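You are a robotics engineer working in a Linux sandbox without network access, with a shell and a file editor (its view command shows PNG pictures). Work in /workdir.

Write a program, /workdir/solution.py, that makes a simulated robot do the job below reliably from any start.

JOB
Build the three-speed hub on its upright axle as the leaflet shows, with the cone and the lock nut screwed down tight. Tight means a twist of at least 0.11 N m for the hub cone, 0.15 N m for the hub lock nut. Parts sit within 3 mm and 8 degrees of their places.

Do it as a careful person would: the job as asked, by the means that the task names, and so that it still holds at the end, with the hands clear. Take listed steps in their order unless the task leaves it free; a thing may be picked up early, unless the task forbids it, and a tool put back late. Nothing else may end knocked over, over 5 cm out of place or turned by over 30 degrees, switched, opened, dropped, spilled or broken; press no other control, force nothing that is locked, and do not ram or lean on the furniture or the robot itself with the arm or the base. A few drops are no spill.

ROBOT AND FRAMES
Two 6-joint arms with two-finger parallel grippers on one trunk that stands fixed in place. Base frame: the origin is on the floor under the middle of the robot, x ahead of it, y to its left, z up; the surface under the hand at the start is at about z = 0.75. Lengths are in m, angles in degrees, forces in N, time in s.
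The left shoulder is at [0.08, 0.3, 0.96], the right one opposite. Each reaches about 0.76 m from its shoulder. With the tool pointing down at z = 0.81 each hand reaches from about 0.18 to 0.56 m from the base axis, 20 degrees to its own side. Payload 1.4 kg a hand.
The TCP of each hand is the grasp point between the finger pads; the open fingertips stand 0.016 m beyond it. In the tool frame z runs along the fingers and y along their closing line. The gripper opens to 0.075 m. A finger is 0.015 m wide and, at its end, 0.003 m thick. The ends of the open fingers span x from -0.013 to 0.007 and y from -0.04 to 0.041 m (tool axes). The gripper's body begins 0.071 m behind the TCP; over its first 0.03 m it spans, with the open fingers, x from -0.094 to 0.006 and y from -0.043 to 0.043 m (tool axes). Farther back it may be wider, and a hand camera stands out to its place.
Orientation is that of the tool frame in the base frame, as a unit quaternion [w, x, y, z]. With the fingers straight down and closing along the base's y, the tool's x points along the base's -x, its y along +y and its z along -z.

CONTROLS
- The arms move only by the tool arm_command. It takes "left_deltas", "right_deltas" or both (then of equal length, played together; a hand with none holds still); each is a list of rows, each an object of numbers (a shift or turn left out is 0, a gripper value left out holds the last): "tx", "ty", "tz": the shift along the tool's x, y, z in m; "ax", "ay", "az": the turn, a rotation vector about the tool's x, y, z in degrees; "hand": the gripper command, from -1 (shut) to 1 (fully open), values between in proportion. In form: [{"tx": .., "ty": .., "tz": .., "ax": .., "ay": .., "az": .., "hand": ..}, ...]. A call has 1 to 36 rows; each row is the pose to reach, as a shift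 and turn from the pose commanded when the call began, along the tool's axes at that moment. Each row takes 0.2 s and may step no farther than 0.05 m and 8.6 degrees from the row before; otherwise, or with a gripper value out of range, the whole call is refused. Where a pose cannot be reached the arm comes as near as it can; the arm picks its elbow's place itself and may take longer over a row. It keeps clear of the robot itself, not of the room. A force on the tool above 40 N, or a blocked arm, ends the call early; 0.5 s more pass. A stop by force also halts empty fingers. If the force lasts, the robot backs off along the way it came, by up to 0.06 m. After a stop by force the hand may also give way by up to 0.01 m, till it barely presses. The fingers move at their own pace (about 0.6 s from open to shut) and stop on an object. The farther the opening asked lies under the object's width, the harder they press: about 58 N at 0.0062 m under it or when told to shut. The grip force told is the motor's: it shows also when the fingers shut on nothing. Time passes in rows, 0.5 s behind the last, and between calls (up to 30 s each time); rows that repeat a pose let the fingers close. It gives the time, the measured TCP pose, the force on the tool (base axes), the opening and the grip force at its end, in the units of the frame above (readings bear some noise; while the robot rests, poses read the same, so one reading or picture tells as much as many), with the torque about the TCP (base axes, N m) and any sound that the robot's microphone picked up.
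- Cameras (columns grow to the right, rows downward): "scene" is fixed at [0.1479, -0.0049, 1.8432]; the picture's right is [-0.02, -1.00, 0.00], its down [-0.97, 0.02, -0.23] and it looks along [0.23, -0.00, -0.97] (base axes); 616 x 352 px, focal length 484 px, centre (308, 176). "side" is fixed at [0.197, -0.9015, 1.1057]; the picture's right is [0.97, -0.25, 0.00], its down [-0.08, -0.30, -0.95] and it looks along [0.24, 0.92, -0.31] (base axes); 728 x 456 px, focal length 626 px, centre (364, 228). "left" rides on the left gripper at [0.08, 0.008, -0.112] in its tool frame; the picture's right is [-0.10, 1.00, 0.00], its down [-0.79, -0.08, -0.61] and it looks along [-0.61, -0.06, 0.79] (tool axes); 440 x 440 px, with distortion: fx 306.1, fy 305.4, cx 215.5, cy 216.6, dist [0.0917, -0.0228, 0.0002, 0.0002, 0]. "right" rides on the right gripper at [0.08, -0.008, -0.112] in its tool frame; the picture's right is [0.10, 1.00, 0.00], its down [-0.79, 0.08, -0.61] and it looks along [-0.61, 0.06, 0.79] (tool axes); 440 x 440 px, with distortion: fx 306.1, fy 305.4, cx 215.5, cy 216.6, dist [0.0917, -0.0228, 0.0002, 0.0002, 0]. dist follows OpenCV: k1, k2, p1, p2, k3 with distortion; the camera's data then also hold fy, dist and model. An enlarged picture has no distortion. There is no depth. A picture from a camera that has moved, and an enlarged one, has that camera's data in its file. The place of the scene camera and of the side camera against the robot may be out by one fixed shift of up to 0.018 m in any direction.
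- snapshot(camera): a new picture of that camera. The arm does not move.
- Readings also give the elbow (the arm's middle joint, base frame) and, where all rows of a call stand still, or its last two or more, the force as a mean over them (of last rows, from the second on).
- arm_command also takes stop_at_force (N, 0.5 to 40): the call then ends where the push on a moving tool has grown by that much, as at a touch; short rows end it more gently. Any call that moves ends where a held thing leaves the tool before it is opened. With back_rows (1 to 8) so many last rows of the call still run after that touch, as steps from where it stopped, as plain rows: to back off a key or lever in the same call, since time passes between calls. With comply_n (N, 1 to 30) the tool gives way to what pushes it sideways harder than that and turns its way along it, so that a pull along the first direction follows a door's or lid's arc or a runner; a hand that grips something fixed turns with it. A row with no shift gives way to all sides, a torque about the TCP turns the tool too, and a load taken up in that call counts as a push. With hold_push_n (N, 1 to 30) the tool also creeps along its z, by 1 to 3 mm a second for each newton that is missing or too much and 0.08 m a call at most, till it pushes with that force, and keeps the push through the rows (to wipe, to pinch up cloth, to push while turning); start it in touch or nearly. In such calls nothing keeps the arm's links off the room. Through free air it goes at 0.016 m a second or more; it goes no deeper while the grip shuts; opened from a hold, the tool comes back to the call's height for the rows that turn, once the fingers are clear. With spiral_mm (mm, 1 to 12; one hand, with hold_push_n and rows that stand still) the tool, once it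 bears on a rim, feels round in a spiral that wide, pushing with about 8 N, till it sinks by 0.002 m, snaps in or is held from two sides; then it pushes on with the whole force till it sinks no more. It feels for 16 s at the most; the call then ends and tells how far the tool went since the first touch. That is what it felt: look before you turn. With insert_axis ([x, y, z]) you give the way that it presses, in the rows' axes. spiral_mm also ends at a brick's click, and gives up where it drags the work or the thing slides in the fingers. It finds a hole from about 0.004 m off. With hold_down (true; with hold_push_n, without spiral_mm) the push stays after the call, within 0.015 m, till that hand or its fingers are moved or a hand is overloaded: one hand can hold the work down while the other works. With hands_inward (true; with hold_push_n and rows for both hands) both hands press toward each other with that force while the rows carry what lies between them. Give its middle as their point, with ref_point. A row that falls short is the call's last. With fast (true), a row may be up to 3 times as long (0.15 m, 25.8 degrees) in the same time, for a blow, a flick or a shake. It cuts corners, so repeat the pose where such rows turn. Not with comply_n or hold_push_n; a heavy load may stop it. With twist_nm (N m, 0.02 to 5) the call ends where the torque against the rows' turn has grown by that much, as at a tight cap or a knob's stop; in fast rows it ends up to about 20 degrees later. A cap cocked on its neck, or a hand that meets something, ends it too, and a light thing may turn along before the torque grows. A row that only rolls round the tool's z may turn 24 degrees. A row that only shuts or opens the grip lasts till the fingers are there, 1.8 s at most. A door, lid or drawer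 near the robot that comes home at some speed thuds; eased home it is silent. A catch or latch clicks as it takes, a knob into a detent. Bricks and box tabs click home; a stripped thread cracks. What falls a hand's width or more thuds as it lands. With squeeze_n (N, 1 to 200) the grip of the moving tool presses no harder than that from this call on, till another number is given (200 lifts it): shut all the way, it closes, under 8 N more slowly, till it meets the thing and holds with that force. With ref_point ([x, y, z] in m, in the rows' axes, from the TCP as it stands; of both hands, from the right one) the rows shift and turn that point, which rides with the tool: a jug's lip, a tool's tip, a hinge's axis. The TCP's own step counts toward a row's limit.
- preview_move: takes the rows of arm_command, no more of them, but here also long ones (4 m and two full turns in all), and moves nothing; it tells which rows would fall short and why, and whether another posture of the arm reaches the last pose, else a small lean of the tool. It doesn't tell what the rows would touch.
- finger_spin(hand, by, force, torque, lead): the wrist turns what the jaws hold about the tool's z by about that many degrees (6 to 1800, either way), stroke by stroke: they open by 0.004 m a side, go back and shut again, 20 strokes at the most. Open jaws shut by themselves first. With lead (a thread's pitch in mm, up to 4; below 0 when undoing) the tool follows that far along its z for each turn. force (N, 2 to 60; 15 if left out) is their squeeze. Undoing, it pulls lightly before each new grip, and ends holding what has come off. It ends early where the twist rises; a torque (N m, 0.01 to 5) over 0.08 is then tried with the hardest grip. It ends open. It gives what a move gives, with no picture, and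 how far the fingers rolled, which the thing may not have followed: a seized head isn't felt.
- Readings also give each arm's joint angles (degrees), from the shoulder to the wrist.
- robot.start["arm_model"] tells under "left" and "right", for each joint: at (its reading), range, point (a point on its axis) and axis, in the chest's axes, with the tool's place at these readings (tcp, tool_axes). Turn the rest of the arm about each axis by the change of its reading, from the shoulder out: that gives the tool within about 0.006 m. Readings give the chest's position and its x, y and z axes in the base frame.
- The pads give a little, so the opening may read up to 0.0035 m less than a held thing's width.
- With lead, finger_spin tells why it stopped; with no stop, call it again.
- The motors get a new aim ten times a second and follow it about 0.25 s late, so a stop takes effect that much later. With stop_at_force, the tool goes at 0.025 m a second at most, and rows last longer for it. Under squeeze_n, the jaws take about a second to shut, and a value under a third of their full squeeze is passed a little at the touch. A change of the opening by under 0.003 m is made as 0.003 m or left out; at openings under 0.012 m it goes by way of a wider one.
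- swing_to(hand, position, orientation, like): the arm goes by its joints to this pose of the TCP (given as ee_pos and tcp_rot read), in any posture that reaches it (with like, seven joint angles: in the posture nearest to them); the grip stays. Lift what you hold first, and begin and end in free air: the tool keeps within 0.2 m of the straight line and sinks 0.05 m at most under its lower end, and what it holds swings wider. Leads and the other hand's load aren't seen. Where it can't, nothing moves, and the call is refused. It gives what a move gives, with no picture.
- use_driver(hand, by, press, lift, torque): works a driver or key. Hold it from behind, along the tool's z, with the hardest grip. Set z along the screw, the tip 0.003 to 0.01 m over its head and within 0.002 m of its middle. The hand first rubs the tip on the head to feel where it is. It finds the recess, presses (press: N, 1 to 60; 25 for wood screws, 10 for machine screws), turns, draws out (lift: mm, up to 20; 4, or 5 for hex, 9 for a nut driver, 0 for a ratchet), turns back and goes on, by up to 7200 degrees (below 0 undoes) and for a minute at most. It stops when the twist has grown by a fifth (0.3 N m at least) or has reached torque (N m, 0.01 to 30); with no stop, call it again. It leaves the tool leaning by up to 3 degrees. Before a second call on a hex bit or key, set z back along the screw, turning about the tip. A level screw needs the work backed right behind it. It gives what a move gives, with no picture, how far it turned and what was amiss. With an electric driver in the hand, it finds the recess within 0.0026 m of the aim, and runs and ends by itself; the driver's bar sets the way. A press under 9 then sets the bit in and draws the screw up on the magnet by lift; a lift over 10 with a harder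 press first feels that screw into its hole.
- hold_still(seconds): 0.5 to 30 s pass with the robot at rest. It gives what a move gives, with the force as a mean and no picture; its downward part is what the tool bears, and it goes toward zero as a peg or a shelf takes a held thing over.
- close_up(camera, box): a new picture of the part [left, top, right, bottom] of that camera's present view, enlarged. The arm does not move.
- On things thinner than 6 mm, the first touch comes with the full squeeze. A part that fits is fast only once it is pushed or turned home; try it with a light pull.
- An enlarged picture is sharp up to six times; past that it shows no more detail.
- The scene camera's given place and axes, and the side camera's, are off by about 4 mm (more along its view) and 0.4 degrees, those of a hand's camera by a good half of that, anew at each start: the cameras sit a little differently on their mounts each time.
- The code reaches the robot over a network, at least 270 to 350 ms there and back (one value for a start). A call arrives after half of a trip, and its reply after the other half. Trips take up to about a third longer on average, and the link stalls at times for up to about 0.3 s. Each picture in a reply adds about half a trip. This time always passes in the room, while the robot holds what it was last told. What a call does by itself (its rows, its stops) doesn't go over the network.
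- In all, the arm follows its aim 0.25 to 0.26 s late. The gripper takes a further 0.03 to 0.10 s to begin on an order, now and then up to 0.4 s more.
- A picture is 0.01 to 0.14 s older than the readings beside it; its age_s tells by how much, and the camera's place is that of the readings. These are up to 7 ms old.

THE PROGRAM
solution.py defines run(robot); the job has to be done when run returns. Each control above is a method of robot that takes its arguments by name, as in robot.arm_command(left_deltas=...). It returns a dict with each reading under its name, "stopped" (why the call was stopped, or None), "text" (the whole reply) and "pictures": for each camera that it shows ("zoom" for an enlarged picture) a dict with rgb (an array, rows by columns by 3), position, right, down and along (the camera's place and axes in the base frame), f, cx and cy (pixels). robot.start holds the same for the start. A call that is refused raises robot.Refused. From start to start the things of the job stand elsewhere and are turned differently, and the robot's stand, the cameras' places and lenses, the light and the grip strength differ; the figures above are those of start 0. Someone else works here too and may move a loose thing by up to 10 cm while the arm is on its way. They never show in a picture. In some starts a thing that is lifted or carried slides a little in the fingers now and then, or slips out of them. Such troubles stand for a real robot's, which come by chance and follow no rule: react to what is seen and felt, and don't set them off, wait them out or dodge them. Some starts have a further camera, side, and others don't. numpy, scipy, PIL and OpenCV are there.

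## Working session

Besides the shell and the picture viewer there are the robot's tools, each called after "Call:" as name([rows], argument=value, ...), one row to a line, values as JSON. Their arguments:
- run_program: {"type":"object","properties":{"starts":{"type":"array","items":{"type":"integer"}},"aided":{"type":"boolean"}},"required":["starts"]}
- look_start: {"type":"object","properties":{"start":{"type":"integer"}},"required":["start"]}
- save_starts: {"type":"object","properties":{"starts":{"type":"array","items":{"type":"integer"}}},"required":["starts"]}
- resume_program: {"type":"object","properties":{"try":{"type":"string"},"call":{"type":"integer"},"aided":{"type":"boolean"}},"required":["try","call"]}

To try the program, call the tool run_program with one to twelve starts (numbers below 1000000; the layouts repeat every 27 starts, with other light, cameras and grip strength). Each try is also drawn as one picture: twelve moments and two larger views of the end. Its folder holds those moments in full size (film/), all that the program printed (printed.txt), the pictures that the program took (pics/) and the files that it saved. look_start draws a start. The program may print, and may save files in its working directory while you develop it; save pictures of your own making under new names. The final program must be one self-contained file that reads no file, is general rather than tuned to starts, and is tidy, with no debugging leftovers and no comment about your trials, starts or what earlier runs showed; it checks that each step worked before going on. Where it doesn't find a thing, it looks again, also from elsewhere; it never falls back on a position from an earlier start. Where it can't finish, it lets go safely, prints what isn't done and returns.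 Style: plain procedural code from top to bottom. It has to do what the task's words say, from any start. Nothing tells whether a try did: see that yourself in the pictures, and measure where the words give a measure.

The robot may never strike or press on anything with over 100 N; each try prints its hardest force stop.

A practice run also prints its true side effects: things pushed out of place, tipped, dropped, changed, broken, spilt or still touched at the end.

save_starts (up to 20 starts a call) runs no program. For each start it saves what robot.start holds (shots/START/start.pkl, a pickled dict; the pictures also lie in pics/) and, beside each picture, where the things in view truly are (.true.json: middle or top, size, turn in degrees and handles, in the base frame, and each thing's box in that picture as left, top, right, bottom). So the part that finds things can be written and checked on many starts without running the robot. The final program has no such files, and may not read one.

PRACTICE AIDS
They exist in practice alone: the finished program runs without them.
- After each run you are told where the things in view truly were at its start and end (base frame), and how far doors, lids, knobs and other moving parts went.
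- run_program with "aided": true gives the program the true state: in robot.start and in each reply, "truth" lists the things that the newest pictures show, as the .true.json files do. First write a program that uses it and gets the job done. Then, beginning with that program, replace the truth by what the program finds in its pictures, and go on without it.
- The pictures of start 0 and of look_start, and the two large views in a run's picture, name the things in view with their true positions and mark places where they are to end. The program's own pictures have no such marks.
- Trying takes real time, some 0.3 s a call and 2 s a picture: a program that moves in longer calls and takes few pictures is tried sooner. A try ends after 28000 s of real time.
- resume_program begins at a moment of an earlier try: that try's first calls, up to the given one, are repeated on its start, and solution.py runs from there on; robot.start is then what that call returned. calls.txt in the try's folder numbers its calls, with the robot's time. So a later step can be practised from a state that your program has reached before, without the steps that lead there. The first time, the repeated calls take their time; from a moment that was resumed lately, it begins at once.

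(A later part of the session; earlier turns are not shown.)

```bash
cd /workdir && cat src/h_plan.py src/e_room.py
```

```text
# ---------------------------------------------------------------- choosing how to hold a part

FINGER_GAP = 4.0
SWING_GAP = 7.5
CROSSING = 150.0  # how far a hand may reach into the other's half
AWKWARD = 5.5  # the cost above which a part is rather moved to a better place first
PITCHES = (0, 10, 20, 25, 30, 35, 40, 45, 50)
# The least and the best lean of the hand, where it takes more than usual to keep it off the axle.
LEANS = {LARGE_CAGE.name: (35, 45), DRIVER.name: (35, 45), BALL_RING.name: (50, 50), SPRING.name: (30, 43), CLUTCH.name: (30, 40),
         CARRIER.name: (25, 36), PLANET.name: (35, 40), GEAR_RING.name: (25, 32)}
TIP, SUN = (AXLE_TIP, 1.6), (SUN_TOP, 0.9)
# For each kind: the heights of its underside at which it has to be lined up, each with the millimetres allowed; its seat's height.
GATES = {LARGE_CAGE.name: (TIP, SUN), DRIVER.name: (TIP, SUN), BALL_RING.name: ((AXLE_TIP, 4), (54.4, 0.45)), SPRING.name: (TIP, SUN),
         CLUTCH.name: (TIP, SUN), CARRIER.name: (TIP, SUN), PLANET.name: ((99, 0.5),), GEAR_RING.name: ((AXLE_TIP, 4), (92, 0.7)),
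         PLATE.name: (TIP, (99, 0.5)), PAWL.name: ((109, 0.5),), SHELL.name: ((AXLE_TIP, 4), (109, 1.5), (92, 0.7)),
         SMALL_CAGE.name: ((AXLE_TIP, 0.7),), CONE.name: ((AXLE_TIP, 0.6),), SPACER.name: ((AXLE_TIP, 0.7),), NUT.name: ((AXLE_TIP, 0.6),)}
SEATS = {LARGE_CAGE.name: 28.3, DRIVER.name: 29.6, BALL_RING.name: 38.4, SPRING.name: 54.7, CLUTCH.name: 63.4, CARRIER.name: 72,
         PLANET.name: 79.7, GEAR_RING.name: 49.4, PLATE.name: 91.8, PAWL.name: 99.7, SHELL.name: 42.5, SMALL_CAGE.name: 121.7,
         CONE.name: 130, SPACER.name: 140.2, NUT.name: 148.2}
# Parts that fit closely round another part.
GUIDES = {BALL_RING.name: DRIVER, SHELL.name: GEAR_RING}
# The twists in N m at which screwing stops: well above tight, well below what harms the thread.
TWISTS = {CONE.name: 0.2, NUT.name: 0.26}
# Parts that go onto pins: the kind that carries the pins, and the seats in its frame.
PINNED = {PLANET.name: (CARRIER, PLANET_PINS), PAWL.name: (PLATE, [T @ spin(6) for T in PAWL_PINS]),
          PLATE.name: (CARRIER, [spin(angle) @ pose((0, 0, 20)) for angle in (0, 120, 240)])}


def fitted(job, kind):
    return [part for part in job.parts if part.kind is kind and part.fitted]


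def lying(job, kind):
    return [part for part in job.parts if part.kind is kind and not part.fitted]


def free_pins(job, kind):
    """The part whose pins take this kind, and the free seats on it."""
    if kind.name not in PINNED:
        return None, []
    base, seats = PINNED[kind.name]
    return fitted(job, base)[0], [seat for seat in seats if not any(part.seat is seat for part in fitted(job, kind))]


def width_of(kind, grip):
    return 8.0 if kind is PAWL and grip % 180 == 0 else kind.width


def hold_of(kind, grip, pitch):
    """The tool's pose in a part's frame: the pads' lowest corner at the foot of the band, the part amid the pads."""
    low, high = kind.band
    slope, height = np.tan(np.radians(pitch)), min(5, (high - low) / 2 + 1)
    front = 13 * np.cos(np.radians(pitch)) + (height - 13 * np.sin(np.radians(pitch))) * np.tan(np.radians(30 - pitch))
    front = min(front, height / max(slope, 0.01))
    T = tool_pose((0, 0, 0), grip, pitch)
    foot = (kind.middle, 0, low + max(0, -13 * np.sin(np.radians(pitch))))
    return pose(foot - toward(grip) * (front - height * slope) / 2 - apply(T, (6, 0, 15))) @ T


def line_of_sight(arm):
    eye = arm.stated_mount[:3, 3]
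    return convex(np.r_[box(*[(-3, 3)] * 3) + eye, box(*[(-5, 5)] * 3) + 0.3 * eye + (0, 0, 6)])


def best_grips(job, arm, part, at, pitch, grips, most=1, gap=FINGER_GAP):
    """The grips by which the arm can take a part that lies at a pose, the most natural first, with their costs.

    The fingers come down with that gap to the part, and need about as much room on their outside.
    """
    if arm.outward * at[1, 3] < -CROSSING:
        return []
    points = obstacles(job, arm, part, parking_pose(other_arm(job, arm)))
    points, sight = points[np.linalg.norm(points[:, :2] - at[:2, 3], axis=1) < 230], line_of_sight(arm)
    turns = {grip: abs(wrap(heading(at[:, 0]) + grip - bearing(arm, at[:3, 3]))) for grip in grips}
    found = []
    for grip in sorted((grip for grip in grips if turns[grip] < 115), key=turns.get):
        if len(found) >= most and turns[grip] / 40 > sorted(found)[most - 1][0]:
            break
        T = at @ hold_of(part.kind, grip, pitch)
        solids, room = gripper_solids(width_of(part.kind, grip) + 2 * gap) + (sight,), 50
        for height in (0, 15, 40, 80):
            room = min(room, clearance(job, raised(T, height), solids, points, floor=False)) if room > gap - 1.5 else room
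        near_trunk = min(distance_to(TRUNK[0], apply(T, solid.corners)).min() for solid in solids) < 25
        if room > gap - 1.5 and reaches(arm, T) and reaches(arm, raised(T, 45)) and not (near_trunk and meets_body(arm, T)):
            found.append((turns[grip] / 40 + max(0, 10 - room) / 3, grip))
    return sorted(found)[:most]


def over_seat(job, kind, yaw, grip, height):
    """A part's pose at a height over its seat, when the hand holds it by grip and heads along yaw. Pins are on the near side."""
    T = spin(yaw - grip)
    if kind is PAWL:
        T = T @ inverse(PINNED[kind.name][1][0])
        T = pose(-T[:3, 3]) @ spin(yaw - grip)
    if kind is PLANET:
        T = pose(-np.hypot(*PLANET_PINS[0][:2, 3]) * toward(yaw)) @ T
    return pose((*job.stand[:2, 3], TABLE + height - T[2, 3])) @ T


def base_turn(job, kind, yaw, grip):
    """The least turn of the pins' bearer that brings a free seat under a part brought along yaw, and that seat."""
    base, seats = free_pins(job, kind)
    T = inverse(job.stand) @ over_seat(job, kind, yaw, grip, 0)
    places = [inverse(job.stand) @ base.pose @ seat for seat in seats]
    turns = [wrap(heading(T[:, 3]) - heading(place[:, 3]) if kind is PLANET else heading(T[:, 0]) - heading(place[:, 0])) for place in places]
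    best = int(np.argmin(np.abs(turns)))
    return turns[best], seats[best]


def turning_cost(job, kind, yaw, grip):
    """The cost of turning the pins' bearer for a part. For the plate it can't be turned: the gear ring covers it by then."""
    turn = abs(base_turn(job, kind, yaw, grip)[0]) if kind.name in PINNED else 0
    return 0 if turn <= 6 else np.inf if kind is PLATE else 1.5 + turn / 120


def off_hub(job, points):
    return points[np.linalg.norm(points[:, :2] - job.stand[:2, 3], axis=1) > 40]


def best_berths(job, arm, kind, pitch):
    """The headings along which the arm can bring a part to its seat, the best watched first, with their costs."""
    watcher, gates = other_arm(job, arm), GATES[kind.name]
    points, solids = off_hub(job, obstacles(job, arm, None, watcher.post)), gripper_solids(kind.width + 2 * FINGER_GAP)
    natural, found = bearing(arm, job.stand[:3, 3]), []
    for yaw in natural + np.arange(-50, 51, 10):
        poses = [over_seat(job, kind, yaw, 90, z) @ hold_of(kind, 90, pitch) for z in (gates[0][0] + 14, max(gates[-1][0] - 5, SEATS[kind.name]))]
        if all(reaches(arm, T) for T in poses) and min(clearance(job, T, solids, points) for T in poses) > 3:
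            found.append((abs(abs(yaw - yaw_of(watcher.post)) - 55) / 20 + abs(yaw - natural) / 40, yaw))
    return sorted(found)


def choose_way(job, part, at, berths, gap=FINGER_GAP):
    """The cheapest way to take a part from a pose straight to its seat, or None."""
    kind, ways = part.kind, []
    lowest, liked = LEANS.get(kind.name, (20, 30))
    for arm in job.arms:
        for pitch in sorted((pitch for pitch in PITCHES if pitch >= lowest), key=lambda pitch: abs(pitch - liked)):
            if (arm.side, pitch) not in berths:
                berths[arm.side, pitch] = best_berths(job, arm, kind, pitch)
            least = abs(pitch - liked) / 8 + extent(arm, at[:3, 3]) / 400 + 0.7 * job.tried.count((arm.side, pitch))
            if not berths[arm.side, pitch] or any(way.cost < least + berths[arm.side, pitch][0][0] for way in ways):
                continue
            grips = [90] if kind is PAWL else kind.grips
            ends = {grip: min((cost + turning_cost(job, kind, yaw, grip), yaw) for cost, yaw in berths[arm.side, pitch]) for grip in grips}
            grips = [grip for grip in grips if ends[grip][0] < np.inf]
            for cost, grip in best_grips(job, arm, part, at, pitch, grips, 6 if kind is PLATE else 1, gap):
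                ways.append(SimpleNamespace(cost=least + cost + ends[grip][0], arm=arm, pitch=pitch, grip=grip, gap=gap, yaw=ends[grip][1]))
    return min(ways, key=lambda way: way.cost, default=None)


def free_spots(job, part):
    """Places on the table to put a part down between two grips, the roomiest and nearest to the robot's middle first."""
    points = obstacles(job, job.arms[0], part, pose((0, 0, 3000)))[:, :2]
    spots = [np.array([x, y]) for x in range(300, 481, 20) for y in job.stand[1, 3] + np.arange(-240, 241, 20)]
    rooms = [np.linalg.norm(points - spot, axis=1).min() - part.kind.radius for spot in spots]
    chosen = []
    for _, k in sorted((np.hypot(spot[0] - 380, spot[1]) / 5 - min(room, 70), k) for k, (spot, room) in enumerate(zip(spots, rooms)) if room > 25):
        if all(np.linalg.norm(spots[k] - other) > 70 for other in chosen):
            chosen.append(spots[k])
    return chosen[:8]


def choose_relay(job, part, berths, gap):
    """A way to put a part down where it can be taken anew for its seat, or None."""
    kind = part.kind
    picks = [(cost + abs(pitch - 20) / 15 + extent(arm, part.pose[:3, 3]) / 400 + job.tried.count((arm.side, pitch)), arm, pitch, grip)
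             for arm in job.arms for pitch in (-20, -10) + PITCHES
             for cost, grip in best_grips(job, arm, part, part.pose, pitch, kind.grips, 2 if kind is PAWL else 1, gap)]
    for spot in free_spots(job, part):
        hopeless = set()
        for _, arm, pitch, grip in sorted(picks, key=lambda pick: pick[0])[:8]:
            for turn in (0, 30, -30, 60, -60, 90, -90):
                yaw = round((bearing(arm, spot) + turn - grip) / 15) * 15
                at, key = pose((*spot, TABLE), (0, 0, yaw)) @ pose((-kind.middle, 0, 0)), yaw % 360 if kind is PAWL else 0
                if key not in hopeless and best_grips(job, arm, part, at, pitch, [grip]):
                    if choose_way(job, part, at, berths):
                        return SimpleNamespace(arm=arm, pitch=pitch, grip=grip, gap=gap, at=at)
                    hopeless.add(key)
    return None


def swing_range(job, arm, part, pitch):
    """The widest run of headings along which the arm can hold a part that sits on the axle, with the other arm parked."""
    points, solids = obstacles(job, arm, part, parking_pose(other_arm(job, arm))), gripper_solids(part.kind.width + 2 * SWING_GAP)
    points = np.r_[off_hub(job, points), apply(job.stand, studs(AXLE[-1:]))]
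    natural, ends = bearing(arm, part.pose[:3, 3]), []
    for sense in (-1, 1):
        angle = 0
        while abs(angle) <= 75:
            T = pose(part.pose[:3, 3]) @ hold_of(part.kind, natural + angle, pitch)
            if not (reaches(arm, T, 5) and reaches(arm, raised(T, 14), 1)) or clearance(job, T, solids, points) < 4:
                break
            angle += 5 * sense
        ends.append(natural + angle - 5 * sense)
    return ends


def choose_swing(job, part, least=30):
    """The arm, the pitch and the headings for turning a part on the axle."""
    options = [(arm, pitch, *swing_range(job, arm, part, pitch)) for arm in job.arms for pitch in (25, 30, 35, 40, 45)]
    arm, pitch, low, high = max(options, key=lambda option: min(option[3] - option[2], 130) - option[1] / 2)
    if high - low < least:
        raise Trouble(f"no arm can turn the {part.kind.name}")
    return SimpleNamespace(arm=arm, pitch=pitch, low=low, high=high)
# ---------------------------------------------------------------- keeping clear of things

TABLE = 750.0
TRUNK = (convex(box((-400, 174), (-700, 700), (0, 862))), *(convex(prism(62, 860, 1020) + (70, y, 0)) for y in (300, -300)))
FINGER_STEPS = [(16, -7, 2.8), (-12, -24, 7.5), (-40, -42, 19), (-62, -94, 26), (-71, -94, 26)]  # z, front x, thickness
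GRIPPERS = {}


def gripper_solids(width, grown=0.0):
    """The fingers, body, wrist and camera as convex solids in the tool's frame."""
    key = (round(width * 2) / 2, grown)
    if key not in GRIPPERS:
        solids = []
        for sign in (1, -1):
            levels = [box((front - grown, 6 + grown), sign * np.array([key[0] / 2 - grown, key[0] / 2 + thick + grown]), [z + grown])
                      for z, front, thick in FINGER_STEPS]
            solids += [np.r_[lower, upper] for lower, upper in zip(levels, levels[1:])]
        wide = max(45, key[0] / 2 + 26)
        solids += [box((-94, 8), (-wide, wide), (-80, -63)), box((-94, 8), (-46, 46), (-101, -68)), box((-100, -10), (-42, 42), (-275, -101))]
        if not grown:
            solids += [box((-10, 80), (-14, 14), (-137, -114)), apply(pose((80, 0, -112), (0, -37.5, 0)), box((-12, 12), (-20, 20), (-22, 1)))]
        GRIPPERS[key] = tuple(convex(corners) for corners in solids)
    return GRIPPERS[key]


def obstacles(job, arm, without=None, other_at=None):
    """Points on all that the arm has to keep clear of."""
    points = [job.fixed_points]
    points += [apply(part.pose, part.kind.studs) for part in job.parts if part is not arm.held and part is not without]
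    other = other_arm(job, arm)
    for solid in gripper_solids(other.width):
        halfway = (solid.corners[:, None] + solid.corners[None])[np.triu_indices(len(solid.corners))] / 2
        points.append(apply(other.aim if other_at is None else other_at, halfway))
    return np.concatenate(points)


def other_arm(job, arm):
    return job.arms[1] if arm is job.arms[0] else job.arms[0]


def clearance(job, T, solids, points, floor=True):
    """About how far solids that ride on the tool at pose T stay from the points, the walls and the table."""
    local = apply(inverse(T), points)
    local = local[np.linalg.norm(local - (-10, 0, -90), axis=1) < 240]
    corners = apply(T, np.concatenate([solid.corners for solid in solids]))
    gaps = [distance_to(solid, local).min() for solid in solids if len(local)] + [distance_to(wall, corners).min() for wall in job.walls + job.leaflet]
    return min(gaps + [corners[:, 2].min() - TABLE if floor else 50.0])


def riding_solids(arm):
    """The gripper and its load, as they hang from the pose that the tool is aimed at."""
    if arm.held is None:
        return gripper_solids(max(arm.width, arm.opening))
    kind, hang = arm.held.kind, inverse(arm.aim) @ tool_now(arm)
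    load = apply(arm.grip, prism(kind.radius, 0, kind.height) + (kind.middle, 0, 0))
    return tuple(convex(apply(hang, corners)) for corners in [load] + [solid.corners for solid in gripper_solids(arm.width)])


def lifted(arm, T, height, within):
    """T raised to a height and drawn in toward the arm's base as far as needed."""
    out = pose((0, 0, max(0, height - T[2, 3]))) @ T
    inward = pose(-10 * toward(bearing(arm, T[:3, 3])))
    while extent(arm, out[:3, 3]) > 150 and (extent(arm, out[:3, 3]) > within or not reaches(arm, out, 3)):
        out = inward @ out
    return out


def plan_route(job, arm, start, goal):
    """Corner poses of the lowest way to the goal that is in reach and clear, or None."""
    solids, points = riding_solids(arm), obstacles(job, arm)
    ends = [(T, clearance(job, T, solids, points)) for T in (start, goal)]
    lowest = min(start[2, 3], goal[2, 3])
    for margin in (14, 6):
        for within in (1000, 330):
            for height in [lowest] + [z for z in (830, 870, 910, 950, 990, 1030) if z > lowest + 5]:
                corners = [start, lifted(arm, start, height, within), lifted(arm, goal, height, within), goal]
                joints = None
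                for T in (T for A, B in zip(corners, corners[1:]) for T in between(arm, A, B, 10, 4)):
                    needed = min([margin] + [gap - 1.5 + np.linalg.norm((T - end)[:3, 3] * (0.2, 0.2, 0.02)) for end, gap in ends])
                    _, joints, spare = command_for(arm, T, joints)
                    if spare < 0.5 or clearance(job, T, solids, points) < needed:
                        break
                else:
                    return corners
    return None


def travel(job, arm, goal, settle=2):
    """Takes the tool to a pose through free air, aiming higher by as much as its load pulls it down."""
    if arm.adrift or np.linalg.norm(difference(tool_now(arm), arm.aim)[:3]) > 6:
        note("adrift", arm.side, arm.adrift, difference(tool_now(arm), arm.aim))
        regain_command(arm)
    if arm.held:
        sags = np.arange(arm.aim[2, 3] - tool_now(arm)[2, 3], 0, -3)
        goal = next((raised(goal, sag) for sag in sags if reaches(arm, raised(goal, sag), 1.5)), goal)
    corners = plan_route(job, arm, arm.aim, goal)
    if corners is None:
        raise Trouble(f"the {arm.side} arm has no clear way")
    rows = []
    for A, B in zip(corners, corners[1:]):
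        if np.abs(difference(A, B)).max() > 0.5:
            rows += between(arm, A, B, 25 if arm.held else 35, 7.5) + [B]
    if not follow(arm, rows + [goal] * settle):
        raise Trouble(f"the {arm.side} arm was stopped on its way: {arm.reply['stopped']}")


def parking_pose(arm):
    return tool_pose(arm.points[0] * (1, 1, 0) + (270, 0, 980), 0, 15)


def park(job, arm):
    if np.abs(difference(arm.aim, parking_pose(arm))).max() > 3:
        travel(job, arm, parking_pose(arm), settle=1)
        regain_command(arm)
```

```bash
cd /workdir && cat src/d_arm.py src/b_parts.py; cat zdev.py x8.py; cat sm.sh
```

```text
# ---------------------------------------------------------------- the arms

JOINTS = [0, 1, 3, 4, 5, 6]
WIDEST = 75.0
# An arm's flaws: six joint offsets, two sag factors, its base's shift and tilt, its hand's shift and turn.
USUAL_FLAWS = np.r_[np.zeros(6), 1, 1, np.zeros(5), 1.5, 0, 2.3, np.zeros(3)]
FLAW_SPREAD = np.r_[1, 1, 1, 1.5, 2.5, 2.5, 0.3, 0.3, 2.5, 2.5, 2.5, 0.8, 0.8, 1, 1, 1, 0.3, 0.3, 0.3]
SAG = np.array([(0, 1.6, 1.5, 0, 0, 0), (0, 0, 0, 4.4, 4.4, 0)]) / 1000  # degrees per mm of lever: arm, wrist


def tool_pose(place, yaw, pitch):
    """The fingers close level and point down, leaning by pitch toward the heading yaw."""
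    return pose(place) @ spin(yaw) @ pose(turn=(0, 180 - pitch, 0))


def pitch_of(T):
    return np.degrees(np.arctan2(T[:3, 2] @ toward(yaw_of(T)), -T[2, 2]))


def make_arm(robot, side):
    model = robot.start["arm_model"][side]
    chest = np.eye(4)
    chest[:3, :3], chest[:3, 3] = np.transpose(robot.start["chest axes"]), np.multiply(robot.start["chest position"], 1000)
    home = pose(np.multiply(model["tcp"], 1000), Rotation.from_matrix(np.transpose(model["tool_axes"])).as_rotvec(degrees=True))
    arm = SimpleNamespace(robot=robot, side=side, outward=1 if side == "left" else -1, home=chest @ home,
                          rest=np.array(model["at"])[JOINTS], limits=np.array(model["range"])[JOINTS],
                          points=apply(chest, np.array(model["point"])[JOINTS] * 1000),
                          axes=unit(np.array(model["axis"])[JOINTS]) @ chest[:3, :3].T,
                          flaws=USUAL_FLAWS, opening=WIDEST, width=WIDEST, held=None, grip=None, hold=None, adrift=True,
                          bias=np.eye(4), post=None, reply=robot.start)
    arm.stated_mount = inverse(arm.home) @ make_view(robot.start["pictures"][side]).stated
    arm.mount = arm.stated_mount.copy()
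    arm.read = arm.command = arm.home
    arm.aim = true_pose(arm, arm.home)
    return arm


def forward(arm, joints):
    """The tool's pose at these joint angles, and its change for each joint (per radian)."""
    turns = Rotation.from_rotvec(arm.axes * (joints - arm.rest)[:, None], degrees=True).as_matrix()
    R, t, axes, points = np.eye(3), np.zeros(3), [], []
    for turn, axis, point in zip(turns, arm.axes, arm.points):
        axes.append(R @ axis)
        points.append(R @ point + t)
        R = R @ turn
        t = points[-1] - R @ point
    T = np.eye(4)
    T[:3, :3], T[:3, 3] = R @ arm.home[:3, :3], R @ arm.home[:3, 3] + t
    return T, np.c_[np.cross(axes, T[:3, 3] - np.array(points)), axes].T


def room_left(arm, joints):
    """How many degrees the joints are from the nearest limit or from a straight elbow."""
    return min((joints - arm.limits[:, 0]).min(), (arm.limits[:, 1] - joints).min(), joints[2] - 22)


def solve_joints(arm, T, joints=None):
    """Joint angles for a tool pose, and their room to the limits (below 0: out of reach)."""
    joints = np.r_[bearing(arm, T[:3, 3]), arm.rest[1:]] if joints is None else joints.copy()
    scale = np.r_[np.full(3, 0.005), np.ones(3)]
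    for _ in range(25):
        now, slopes = forward(arm, joints)
        error = np.r_[T[:3, 3] - now[:3, 3], cv2.Rodrigues(T[:3, :3] @ now[:3, :3].T)[0].ravel()] * scale
        if np.abs(error).max() < 2e-5:
            return joints, room_left(arm, joints)
        slopes = slopes * scale[:, None]
        step = np.degrees(slopes.T @ np.linalg.solve(slopes @ slopes.T + 1e-5 * np.eye(6), error))
        joints += step * min(1, 25 / np.abs(step).max())
    return joints, -90.0


def bend(arm, joints, flaws):
    """How far the joints truly are from their readings: fixed offsets and the sag under the arm's weight."""
    T, slopes = forward(arm, joints)
    levers = slopes[2] + np.cross(slopes[3:].T, T[:3, :3] @ (-35, 0, -90))[:, 2]
    return flaws[:6] - flaws[6:8] @ SAG * levers


def end_flaws(arm, flaws):
    return pose(arm.points[0] + flaws[8:11], (*flaws[11:13], 0)) @ pose(-arm.points[0]), pose(flaws[13:16], flaws[16:])


def flawed_pose(arm, joints, flaws):
    base, hand = end_flaws(arm, flaws)
    return base @ forward(arm, joints + bend(arm, joints, flaws))[0] @ hand


def true_pose(arm, read):
    return flawed_pose(arm, solve_joints(arm, read)[0], arm.flaws)


def command_for(arm, T, near=None):
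    """The pose to command so that the tool truly gets to T, with its joint angles and their room to the limits."""
    base, hand = end_flaws(arm, arm.flaws)
    joints, spare = solve_joints(arm, inverse(base) @ T @ inverse(hand), near)
    told = joints - bend(arm, joints - bend(arm, joints, arm.flaws), arm.flaws)
    return forward(arm, told)[0], joints, min(spare, room_left(arm, told))


def reaches(arm, T, margin=3.0):
    return command_for(arm, T)[2] >= margin


def bearing(arm, point):
    return heading(np.subtract(point[:2], arm.points[0, :2]))


def extent(arm, point):
    return np.linalg.norm(np.subtract(point[:2], arm.points[0, :2]))


def take_readings(arm, reply):
    w, x, y, z = reply[arm.side + "_tcp_rot"]
    arm.read = pose(np.multiply(reply[arm.side + "_ee_pos"], 1000), Rotation.from_quat([x, y, z, w]).as_rotvec(degrees=True))
    arm.width = reply[arm.side + "_width"] * 1000
    arm.reply = reply


def check_load(arm):
    if arm.held and "left the tool" in (arm.reply["stopped"] or ""):
        part, arm.held = arm.held, None
        part.pose = tool_now(arm) @ arm.grip
        raise Lost(part, "slipped out of the fingers")


def tool_now(arm):
    return true_pose(arm, arm.read)


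def between(arm, A, B, step=30.0, turn=6.0):
    """Poses from A (left out) to B, on an arc round the arm's base."""
    base = pose(arm.points[0])
    angles = bearing(arm, A[:3, 3]), bearing(arm, B[:3, 3])
    first, last = (spin(-angle) @ inverse(base) @ T for angle, T in zip(angles, (A, B)))
    change, swing = difference(last, first), angles[1] - angles[0]
    length = np.hypot(np.linalg.norm(change[:3]), np.radians(swing) * max(extent(arm, A[:3, 3]), extent(arm, B[:3, 3])))
    count = int(np.ceil(max(length / step, (np.linalg.norm(change[3:]) + abs(swing)) / turn, 1)))
    return [base @ spin(angles[0] + swing * share) @ nudged(first, change * share) for share in np.arange(1, count + 1) / count]


def row_to(arm, command):
    step = inverse(arm.command) @ command
    return dict(zip(("tx", "ty", "tz", "ax", "ay", "az"), np.r_[step[:3, 3] / 1000, turn_of(step)].tolist()))


def follow(arm, poses, opening=None, **options):
    """Runs the tool through true poses, a row each. Tells whether it got to the end unstopped."""
    joints, fingers = None, {} if opening is None else {"hand": float(np.clip(2 * opening / WIDEST - 1, -1, 1))}
    for first in range(0, len(poses), 36):
        rows = []
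        for T in poses[first:first + 36]:
            command, joints, _ = command_for(arm, T, joints)
            rows.append({**row_to(arm, command), **fingers})
        try:
            reply = arm.robot.arm_command(**{arm.side + "_deltas": rows}, **options)
        except arm.robot.Refused as refusal:
            raise Trouble(f"the {arm.side} arm refused a move: {refusal}") from refusal
        take_readings(arm, reply)
        arm.opening = arm.opening if opening is None else opening
        if reply["stopped"] or "out of reach" in reply["text"]:
            arm.command, arm.aim, arm.adrift = arm.read, tool_now(arm), True
            check_load(arm)
            return False
        arm.command, arm.aim = command, T
    return True


def meets_body(arm, T):
    """Asks the robot whether its own body would keep the arm from coming down to a pose, with a little to spare."""
    poses = between(arm, arm.aim, raised(T, 130), 120, 30) + [pose((-4, 0, -3)) @ T]
    try:
        text = arm.robot.preview_move(**{arm.side + "_deltas": [row_to(arm, command_for(arm, S)[0]) for S in poses]})["text"]
    except arm.robot.Refused:
        return False
    note("preview", arm.side, T[:3, 3], yaw_of(T), pitch_of(T), len(poses), text[:150])
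    return f"row {len(poses)}: the arm would meet the robot's body" in text


def move(arm, goal, step=20.0, settle=2, **options):
    return follow(arm, between(arm, arm.aim, goal, step) + [goal] * settle, **options)


def set_fingers(arm, opening, **options):
    follow(arm, [arm.aim] * 2, opening, **options)


def regain_command(arm):
    """Makes the commanded pose known exactly by naming it outright. For free air only."""
    for aim in (arm.aim, raised(tool_now(arm), 6)):
        command = command_for(arm, aim)[0]
        x, y, z, w = Rotation.from_matrix(command[:3, :3]).as_quat().tolist()
        try:
            take_readings(arm, arm.robot.swing_to(hand=arm.side, position=(command[:3, 3] / 1000).tolist(), orientation=[w, x, y, z],
                                                  like=list(arm.reply[arm.side + "_joint angles"])))
        except arm.robot.Refused:
            continue
        arm.adrift = bool(arm.reply["stopped"])
        arm.command, arm.aim = (arm.read, tool_now(arm)) if arm.adrift else (command, aim)
        return check_load(arm)


# ---------------------------------------------------------------- the hand cameras

def placed(arm, picture):
    """A view that knows the tool's and the camera's true poses."""
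    view = make_view(picture)
    view.arm, view.read = arm, view.stated @ inverse(arm.stated_mount)
    view.tool = true_pose(arm, view.read)
    view.eye = view.tool @ arm.mount
    view.hand = (gripper_solids(arm.width, 0.8), inverse(arm.mount))
    return view


def snapshot(arm):
    return placed(arm, arm.robot.snapshot(camera=arm.side)["pictures"][arm.side])


def close_up(arm, point, field, eye=None):
    """An enlarged picture, about field millimetres wide, round a point of the room."""
    lens = arm.robot.start["pictures"][arm.side]
    size = lens["rgb"].shape[0]
    x, y, depth = apply(inverse(tool_now(arm) @ arm.mount if eye is None else eye), point)
    half = np.clip(field / 2 * lens["f"] / max(depth, 50), size / 12, size / 2)
    middle = np.array([x, y]) / max(depth, 50)
    middle = middle * (1 + lens["dist"][0] * (middle @ middle)) * lens["f"] + (lens["cx"], lens["cy"])
    middle = np.clip(middle, half, size - half)
    return placed(arm, arm.robot.close_up(camera=arm.side, box=np.r_[middle - half, middle + half].tolist())["pictures"]["zoom"])


def viewpoint(arm, point, yaw, pitch, distance, rise=-0.3):
    """The tool pose from which the camera sees a point at that distance; rise is its place in the picture's height."""
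    T = tool_pose((0, 0, 0), yaw, pitch)
    return pose(point - apply(T @ arm.mount, unit(np.array([0, rise, 1.0])) * distance)) @ T
# ---------------------------------------------------------------- the stand and the parts (origin: middle of the underside)

AXLE_TIP = 160.9
SUN_TOP = 92.3
LEAD = 1.0
STAND = ([slab(0, 4.8, oblong(35, 55))]
         + [slab(4.8, 6.05, circle(4.4, (27 * a, 47 * b))) for a in (1, -1) for b in (1, -1)]
         + [slab(4.8, 18.4, oblong(21.9, 25.9), edges="t"), slab(18.4, 25.2, 9, edges=""), slab(25.2, 27.8, 12.9)])
AXLE = [slab(27.8, 79.5, 7.75, edges="ts"), slab(79.5, SUN_TOP, 7.4, edges=""), slab(SUN_TOP, 94.9, 4.72, edges=""),
        slab(94.9, 127.2, 4.72), slab(127.2, AXLE_TIP - 1, 4.75, edges="s"), slab(AXLE_TIP - 1, AXLE_TIP, 3.8, edges="t")]
FINGER_RIM = np.array([(0, 13.8), (1, 14.2), (1.8, 14.9), (2.5, 14.2), (2.9, 13), (7.2, -12), (15, -31)])
PLANET_PINS = [spin(angle) @ pose((14.25, 0, 8)) for angle in (-30, 90, 210)]
PAWL_PINS = [spin(angle) @ pose((15.5, 0, 8), (0, 0, 90)) for angle in (0, 180)]


def finger_rims(width):
    """The outer rims of the two fingers as the hand's camera sees them, and their pose in the tool's frame."""
    line = np.r_[FINGER_RIM, FINGER_RIM[-2:0:-1]] + (width / 2, 0)
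    return [slab(5.9, 6, line * (sign, 1), edges="t") for sign in (1, -1)], pose(turn=np.full(3, 120 / 3 ** 0.5))


def ball_cage(radius, bore):
    return [slab(0, 0.8, radius, bore), slab(0.8, 6.1, radius - 1, bore + 1, edges=""), slab(6.1, 6.9, radius, bore)]


def pins(places, radius, top):
    return [piece for T in places for piece in (slab(8, top - 0.8, circle(radius, T[:2, 3], 24)),
                                                slab(top - 0.8, top, circle(radius - 0.8, T[:2, 3], 24), edges="t"))]


def make_kind(name, colour, shape, period, width, band, grips=None, middle=0.0, flips=False):
    """A kind of part. It looks the same every period degrees (0: round) and, if it flips, upside down.

    The fingers take it by its width, in a band of heights round the point (middle, 0); grips lists the headings
    that the hand may have against it.
    """
    points = studs(shape)
    return SimpleNamespace(name=name, colour=colour, shape=shape, period=period, width=width, band=band, flips=flips,
                           grips=range(0, 360, 10) if grips is None else grips, middle=middle, studs=points,
                           radius=np.linalg.norm(points[:, :2] - (middle, 0), axis=1).max(), height=points[:, 2].max())


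PAWL_OUTLINE = [4.03 * toward(angle)[:2] for angle in np.linspace(80, 280, 25)] + [(14.45, -1.42), (14.45, 1.42)]
CLUTCH_OUTLINE = [apply(spin(angle), corner)[:2] for angle in range(0, 360, 90)
                  for corner in [(17, -3.5, 0), (17, 3.5, 0)] + [12 * toward(a) for a in np.linspace(17, 73, 10)]]

LARGE_CAGE = make_kind("large ball cage", "brass", ball_cage(12.87, 8.47), 0, 25.7, (1, 7), flips=True)
DRIVER = make_kind("sprocket driver", "grey", [
    slab(0, 2.5, toothed(14, [(-0.37, 25.1), (-0.07, 31.2), (0.07, 31.2), (0.37, 25.1)]), 8.27), slab(2.5, 6.05, 18.65, 8.27, edges="ts"),
    slab(6.05, 23.7, 16.24, 8.27, edges="s"), slab(23.7, 24.8, 15.65, 9.4, edges="t")], 360 / 14, 32.5, (15, 25))
BALL_RING = make_kind("brass ball ring", "brass", [
    slab(0.6, 2.6, 28, 16.4, edges="bs"), slab(2.6, 3.2, 27.4, 16.5, edges="t"), slab(3.2, 11.2, 24.8, 16.35, edges="ts"),
    slab(11.2, 11.8, 24.2, 16.35, edges="t")], 0, 49.6, (4.5, 12))
SPRING = make_kind("red spring", "red", [slab(0.6, 8, 10.8, 8.85)], 0, 22, (1, 8.5), flips=True)
CLUTCH = make_kind("sliding clutch", "grey", [slab(0, 7.8, CLUTCH_OUTLINE, 8.34)], 90, 34, (1, 8), range(0, 360, 90), flips=True)
CARRIER = make_kind("planet carrier", "grey", [slab(0.6, 7.4, 20.5, 8.27), slab(7.4, 8, 19.9, 9.2, edges="t")]
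                    + pins(PLANET_PINS, 2.2, 27.1), 120, 41, (1, 8))
PLANET = make_kind("planet gear", "brass", [slab(0, 12, toothed(14, [(-0.36, 5.83), (-0.14, 7.08), (0.14, 7.08), (0.36, 5.83)]), 2.37)],
                   360 / 14, 13, (4, 12), flips=True)
GEAR_RING = make_kind("gear ring", "grey", [slab(0, 41.9, 24.4, 22, edges="bs"), slab(30, 42.3, 22, 20.3, edges=""),
                                            slab(41.9, 42.4, 23.9, 22, edges="t")], 0, 48.8, (30, 42))
PLATE = make_kind("pawl plate", "grey", [slab(0, 7.9, 20.5, 8.2, *[circle(2.42, T[:2, 3], 24) for T in PLANET_PINS]),
                                         slab(7.9, 15.6, 10.6, 8.2, edges="ts"), slab(15.6, 16, 10.2, 8.6, edges="t")]
                  + pins(PAWL_PINS, 1.82, 17), 360, 41, (1.5, 8))
PAWL = make_kind("blue pawl", "blue", [slab(0, 8.85, PAWL_OUTLINE, 2)], 360, 18.5, (3, 9), (0, 90, 180, 270), 5.2, flips=True)
SHELL = make_kind("hub shell", "grey", [
    slab(0, 4.3, 27.8, edges="bs"), slab(4.3, 6.55, 36), slab(6.55, 62.3, 27.8, edges="s"), slab(62.3, 64.6, 36),
    slab(64.6, 72.7, 27.9, edges="ts"), slab(72.7, 79.8, 19.05, 5.36, edges="ts"), slab(79.8, 83.2, 19.05, 11.46, edges="s"),
    slab(83.2, 84, 18.25, 12.26, edges="t")], 0, 38.1, (74.5, 84))
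SMALL_CAGE = make_kind("small ball cage", "brass", ball_cage(10.88, 5.48), 0, 21.8, (1, 7), flips=True)
CONE = make_kind("hub cone", "grey", [slab(0, 10.2, 12.2, 4.85), slab(10.2, 10.8, 11.6, 5.95, edges="t")], 0, 24.5, (3, 11), flips=True)
SPACER = make_kind("green spacer", "green", [slab(0.5, 7.4, 10.03, 5.3), slab(7.4, 8.05, 9.5, 6.05, edges="t")], 0, 20, (1, 8), flips=True)
NUT = make_kind("lock nut", "grey", [slab(0, 8, circle(9.86, corners=6), 5.22)], 60, 17, (1.5, 8), range(0, 360, 60), flips=True)
ORDER = [LARGE_CAGE, DRIVER, BALL_RING, SPRING, CLUTCH, CARRIER, PLANET, PLANET, PLANET, GEAR_RING, PLATE, PAWL, PAWL,
         SHELL, SMALL_CAGE, CONE, SPACER, NUT]

# ======== development harness
import pickle, time, os, traceback
np.set_printoptions(precision=2, suppress=True, linewidth=200)
class Tap:
    def __init__(s, robot):
        s.r = robot; s.start = robot.start; s.Refused = robot.Refused; s.n = 0; s.t = robot.start.get('t', 0); s.wall = 0; s.log = []
    def __getattr__(s, name):
        f = getattr(s.r, name)
        def call(**k):
            t = time.time(); s.n += 1
            r = f(**k); s.wall += time.time() - t; s.t = r.get('t', s.t)
            if 'truth' in r and r['truth']: s.truth = r['truth']
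            extra = [l for l in r['text'].split('\n') if any(w in l for w in ('sound', 'reach', 'heard', 'click', 'thud', 'crack', 'left the'))]
            if (r['stopped'] or extra) and name != 'preview_move': print('   [call %d %s] stopped=%s %s' % (s.n, name, r['stopped'], extra))
            return r
        return call
def new_job(robot):
    job = SimpleNamespace(arms=[make_arm(robot, s) for s in ('right', 'left')], parts=[], fixed_points=np.zeros((0, 3)), walls=TRUNK+(convex(box((-400,2000),(400,2000),(0,2000))),), leaflet=(), table=np.zeros((2,2)), foot=None, tried=[], stand=None, sightings=[])
    return job
def slim(view): return dict(rgb=view.rgb, f=view.f, centre=view.centre, stated=view.stated, eye=view.eye, tool=view.tool, side=view.arm.side, width=view.arm.width, mount=view.arm.mount)
NAMES={'large hub ball cage':LARGE_CAGE,'sprocket driver':DRIVER,'brass ball ring':BALL_RING,'red clutch spring':SPRING,'sliding clutch':CLUTCH,'planet carrier':CARRIER,'planet gear':PLANET,'toothed gear ring':GEAR_RING,'pawl plate':PLATE,'blue pawl':PAWL,'hub shell':SHELL,'small hub ball cage':SMALL_CAGE,'hub cone':CONE,'green axle spacer':SPACER,'hub lock nut':NUT}
def fat(d):
    S=d['stated']; v=make_view(dict(rgb=d['rgb'],f=d['f'],cx=d['centre'][0]+.5,cy=d['centre'][1]+.5,right=S[:3,0],down=S[:3,1],along=S[:3,2],position=S[:3,3]/1000))
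    v.eye=d['eye']; v.tool=d['tool']; v.hand=(gripper_solids(d['width'],0.8),inverse(d['mount'])); v.side=d['side']; v.arm=SimpleNamespace(width=d['width'],mount=d['mount'],side=d['side']); return v
NOTE=dict(n=0,robot=None)
def overlay(view,items,s=1,cols=((255,0,255),(0,255,255),(255,255,0),(0,255,0))):
    im=(255*(view.rgb/255.)**0.8).astype(np.uint8)
    for k,(shape,T,scr) in enumerate(items):
        p,d=visible_edges(view,shape,T,scr)
        for u in to_pixels(view,apply(T,p)).round().astype(int): im[u[1],u[0]]=cols[k%4]
    return im
PEND=[]
def note(tag,*a):
    if tag=='checkpoint': return checkpoint(a[0],str(a[1]))
    if tag=='+': PEND.append(a[0]); return
    if tag=='steer': a=(*PEND,*a)
    if tag=='lower': a=(*a,*PEND)
    PEND.clear()
    r=NOTE['robot']; n=r.n if r else 0
    if tag in('look','hand','anchor'):
        arm,view,kind,seen,found,d=a
        cv2.imwrite(f'n{n:04d}_{tag}.jpg',overlay(view,[(kind.shape,inverse(view.eye)@seen,[view.hand])])[...,::-1]); a=(arm.side,kind.name,round(found,2),d)
    if tag=='hub':
        cv2.imwrite(f'n{n:04d}_{tag}.jpg',overlay(a[0][0][0],[q[1:] for q in a[0]])[...,::-1]); a=a[1:]
    if tag=='measure':
        E,x,f=a; h=len(E)//2
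        cv2.imwrite(f'n{n:04d}_{tag}.jpg',np.hstack([overlay(e[0][0],[q[1:] for q in e]) for e in (E[:h],E[h:])])[...,::-1]); a=(x.round(1),f)
    if tag=='identify':
        view,parts=a
        cv2.imwrite(f'n{n:04d}_{tag}{len(os.listdir("."))}.jpg',overlay(view,[(p.kind.shape,inverse(view.eye)@p.pose,[]) for p in parts[:1]])[...,::-1]); a=['%s %.2f |'%(p.kind.name,p.score) for p in parts[:2]]
    if tag=='scan':
        job,view,wood,looked,unknown=a
        m=np.dstack([wood*150+unknown*100,wood*120+taken_cells(job)*100,(looked&~wood)*200]).astype(np.uint8)[::-1,::-1]
        m=cv2.resize(m,None,fx=3,fy=3,interpolation=cv2.INTER_NEAREST)[:438]; im=view.rgb.copy(); im[known_pixels(job,view,5)]//=2
        cv2.imwrite(f'n{n:04d}_{tag}.jpg',np.hstack([im[:438],m])[...,::-1]); pickle.dump((slim(view),view.arm.grey),open(f'n{n:04d}_scan.pkl','wb'))
        a=(view.arm.side,view.tool[:3,3].round(),round(pitch_of(view.tool)),job.table.ravel(),[l.corners[:4].mean(0).round() for l in job.leaflet],int(unknown.sum()))
    import re
    t=' '.join(str(round(v,2) if isinstance(v,float) else v) for v in a); t=re.sub(r' +',' ',t).replace('[ ','[').replace(' ]',']')
    print(n,round(r.t) if r else 0,tag,t,file=LOG(),flush=True)
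def checkpoint(job,name):
    r=job.arms[0].robot; kinds=[p.kind for p in job.parts]
    for a in job.arms: a.robot=None; a.reply={k:v for k,v in a.reply.items() if k!='pictures'}
    for p in job.parts: p.kind=p.kind.name
    pickle.dump((job,r.n,{k:v for k,v in r.start.items()}),open(f'cp_{name}.pkl','wb'))
    for a in job.arms: a.robot=r
    for p,k in zip(job.parts,kinds): p.kind=k
    print('CHECKPOINT',name,'call',r.n,'t',r.t,flush=True)
def restore(robot,path):
    job,robot.n,robot.start=pickle.load(open(path,'rb'))
    for a in job.arms: a.robot=robot; a.hold=getattr(a,'hold',None)
    job.fixed_points=apply(job.stand,studs(STAND+AXLE))
    for p in job.parts:
        p.kind=[k for k in ORDER if k.name==p.kind][0]
        if p.seat is not None: p.seat=min(PINNED[p.kind.name][1],key=lambda S:np.abs(S-p.seat).sum())
    return job

_LOG=[]
def LOG():
    if not _LOG: _LOG.append(open('log.txt','w'))
    return _LOG[0]
_print=print
def print(*a,**k):
    if 'file' in k: return _print(*a,**k)
    k.pop('flush',None); _print(*a,**k,file=LOG(),flush=True)
RESUME=None; LAST=18
final_run=run
def run(robot):
    cv2.setNumThreads(1)
    robot=Tap(robot); NOTE['robot']=robot; t0=time.time()
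    try:
        if RESUME:
            job=restore(robot,'/workdir/runs/%s/cp_%d.pkl'%RESUME)
            for n,k in list(enumerate(ORDER))[RESUME[1]:LAST]:
                if not build(job,k): print('FAILED',n,k.name); break
                checkpoint(job,str(n+1))
            clear_hands(job)
        else:
            del ORDER[LAST:]; final_run(robot)
    except Exception: print(traceback.format_exc()[-1200:])
    print('calls',robot.n,'wall',round(time.time()-t0),'in calls',round(robot.wall),'cpu',round(time.process_time()))
#!/bin/bash
# summary of a run
for d in /workdir/runs/$1_start*; do echo "== ${d##*/} $(grep -c CHECKPOINT $d/log.txt)cp $(grep -o "STAND.*" $d/log.txt|cut -c7-22) wig $(grep -c wiggle $d/log.txt) $(tail -1 $d/log.txt)"
awk '/CHECKPOINT/{cp=$2} /^[0-9]+ /{n=$1} /MISSING \[\] 18/{next} /torque grew/{next} /Trouble|Not done|RELAY|HUNG|FAILED|MISSING|Error|\[call|ASIDE/{print "  cp" cp " c" n " " $0}' $d/log.txt | cut -c1-${2:-130} | awk '{k=$0; sub(/^ *cp[0-9]* c[0-9]* /,"",k); if(k==p){r++} else {if(r)print "     x" r; r=0; print}; p=k} END{if(r)print "     x" r}' | head -${3:-14}; done
```

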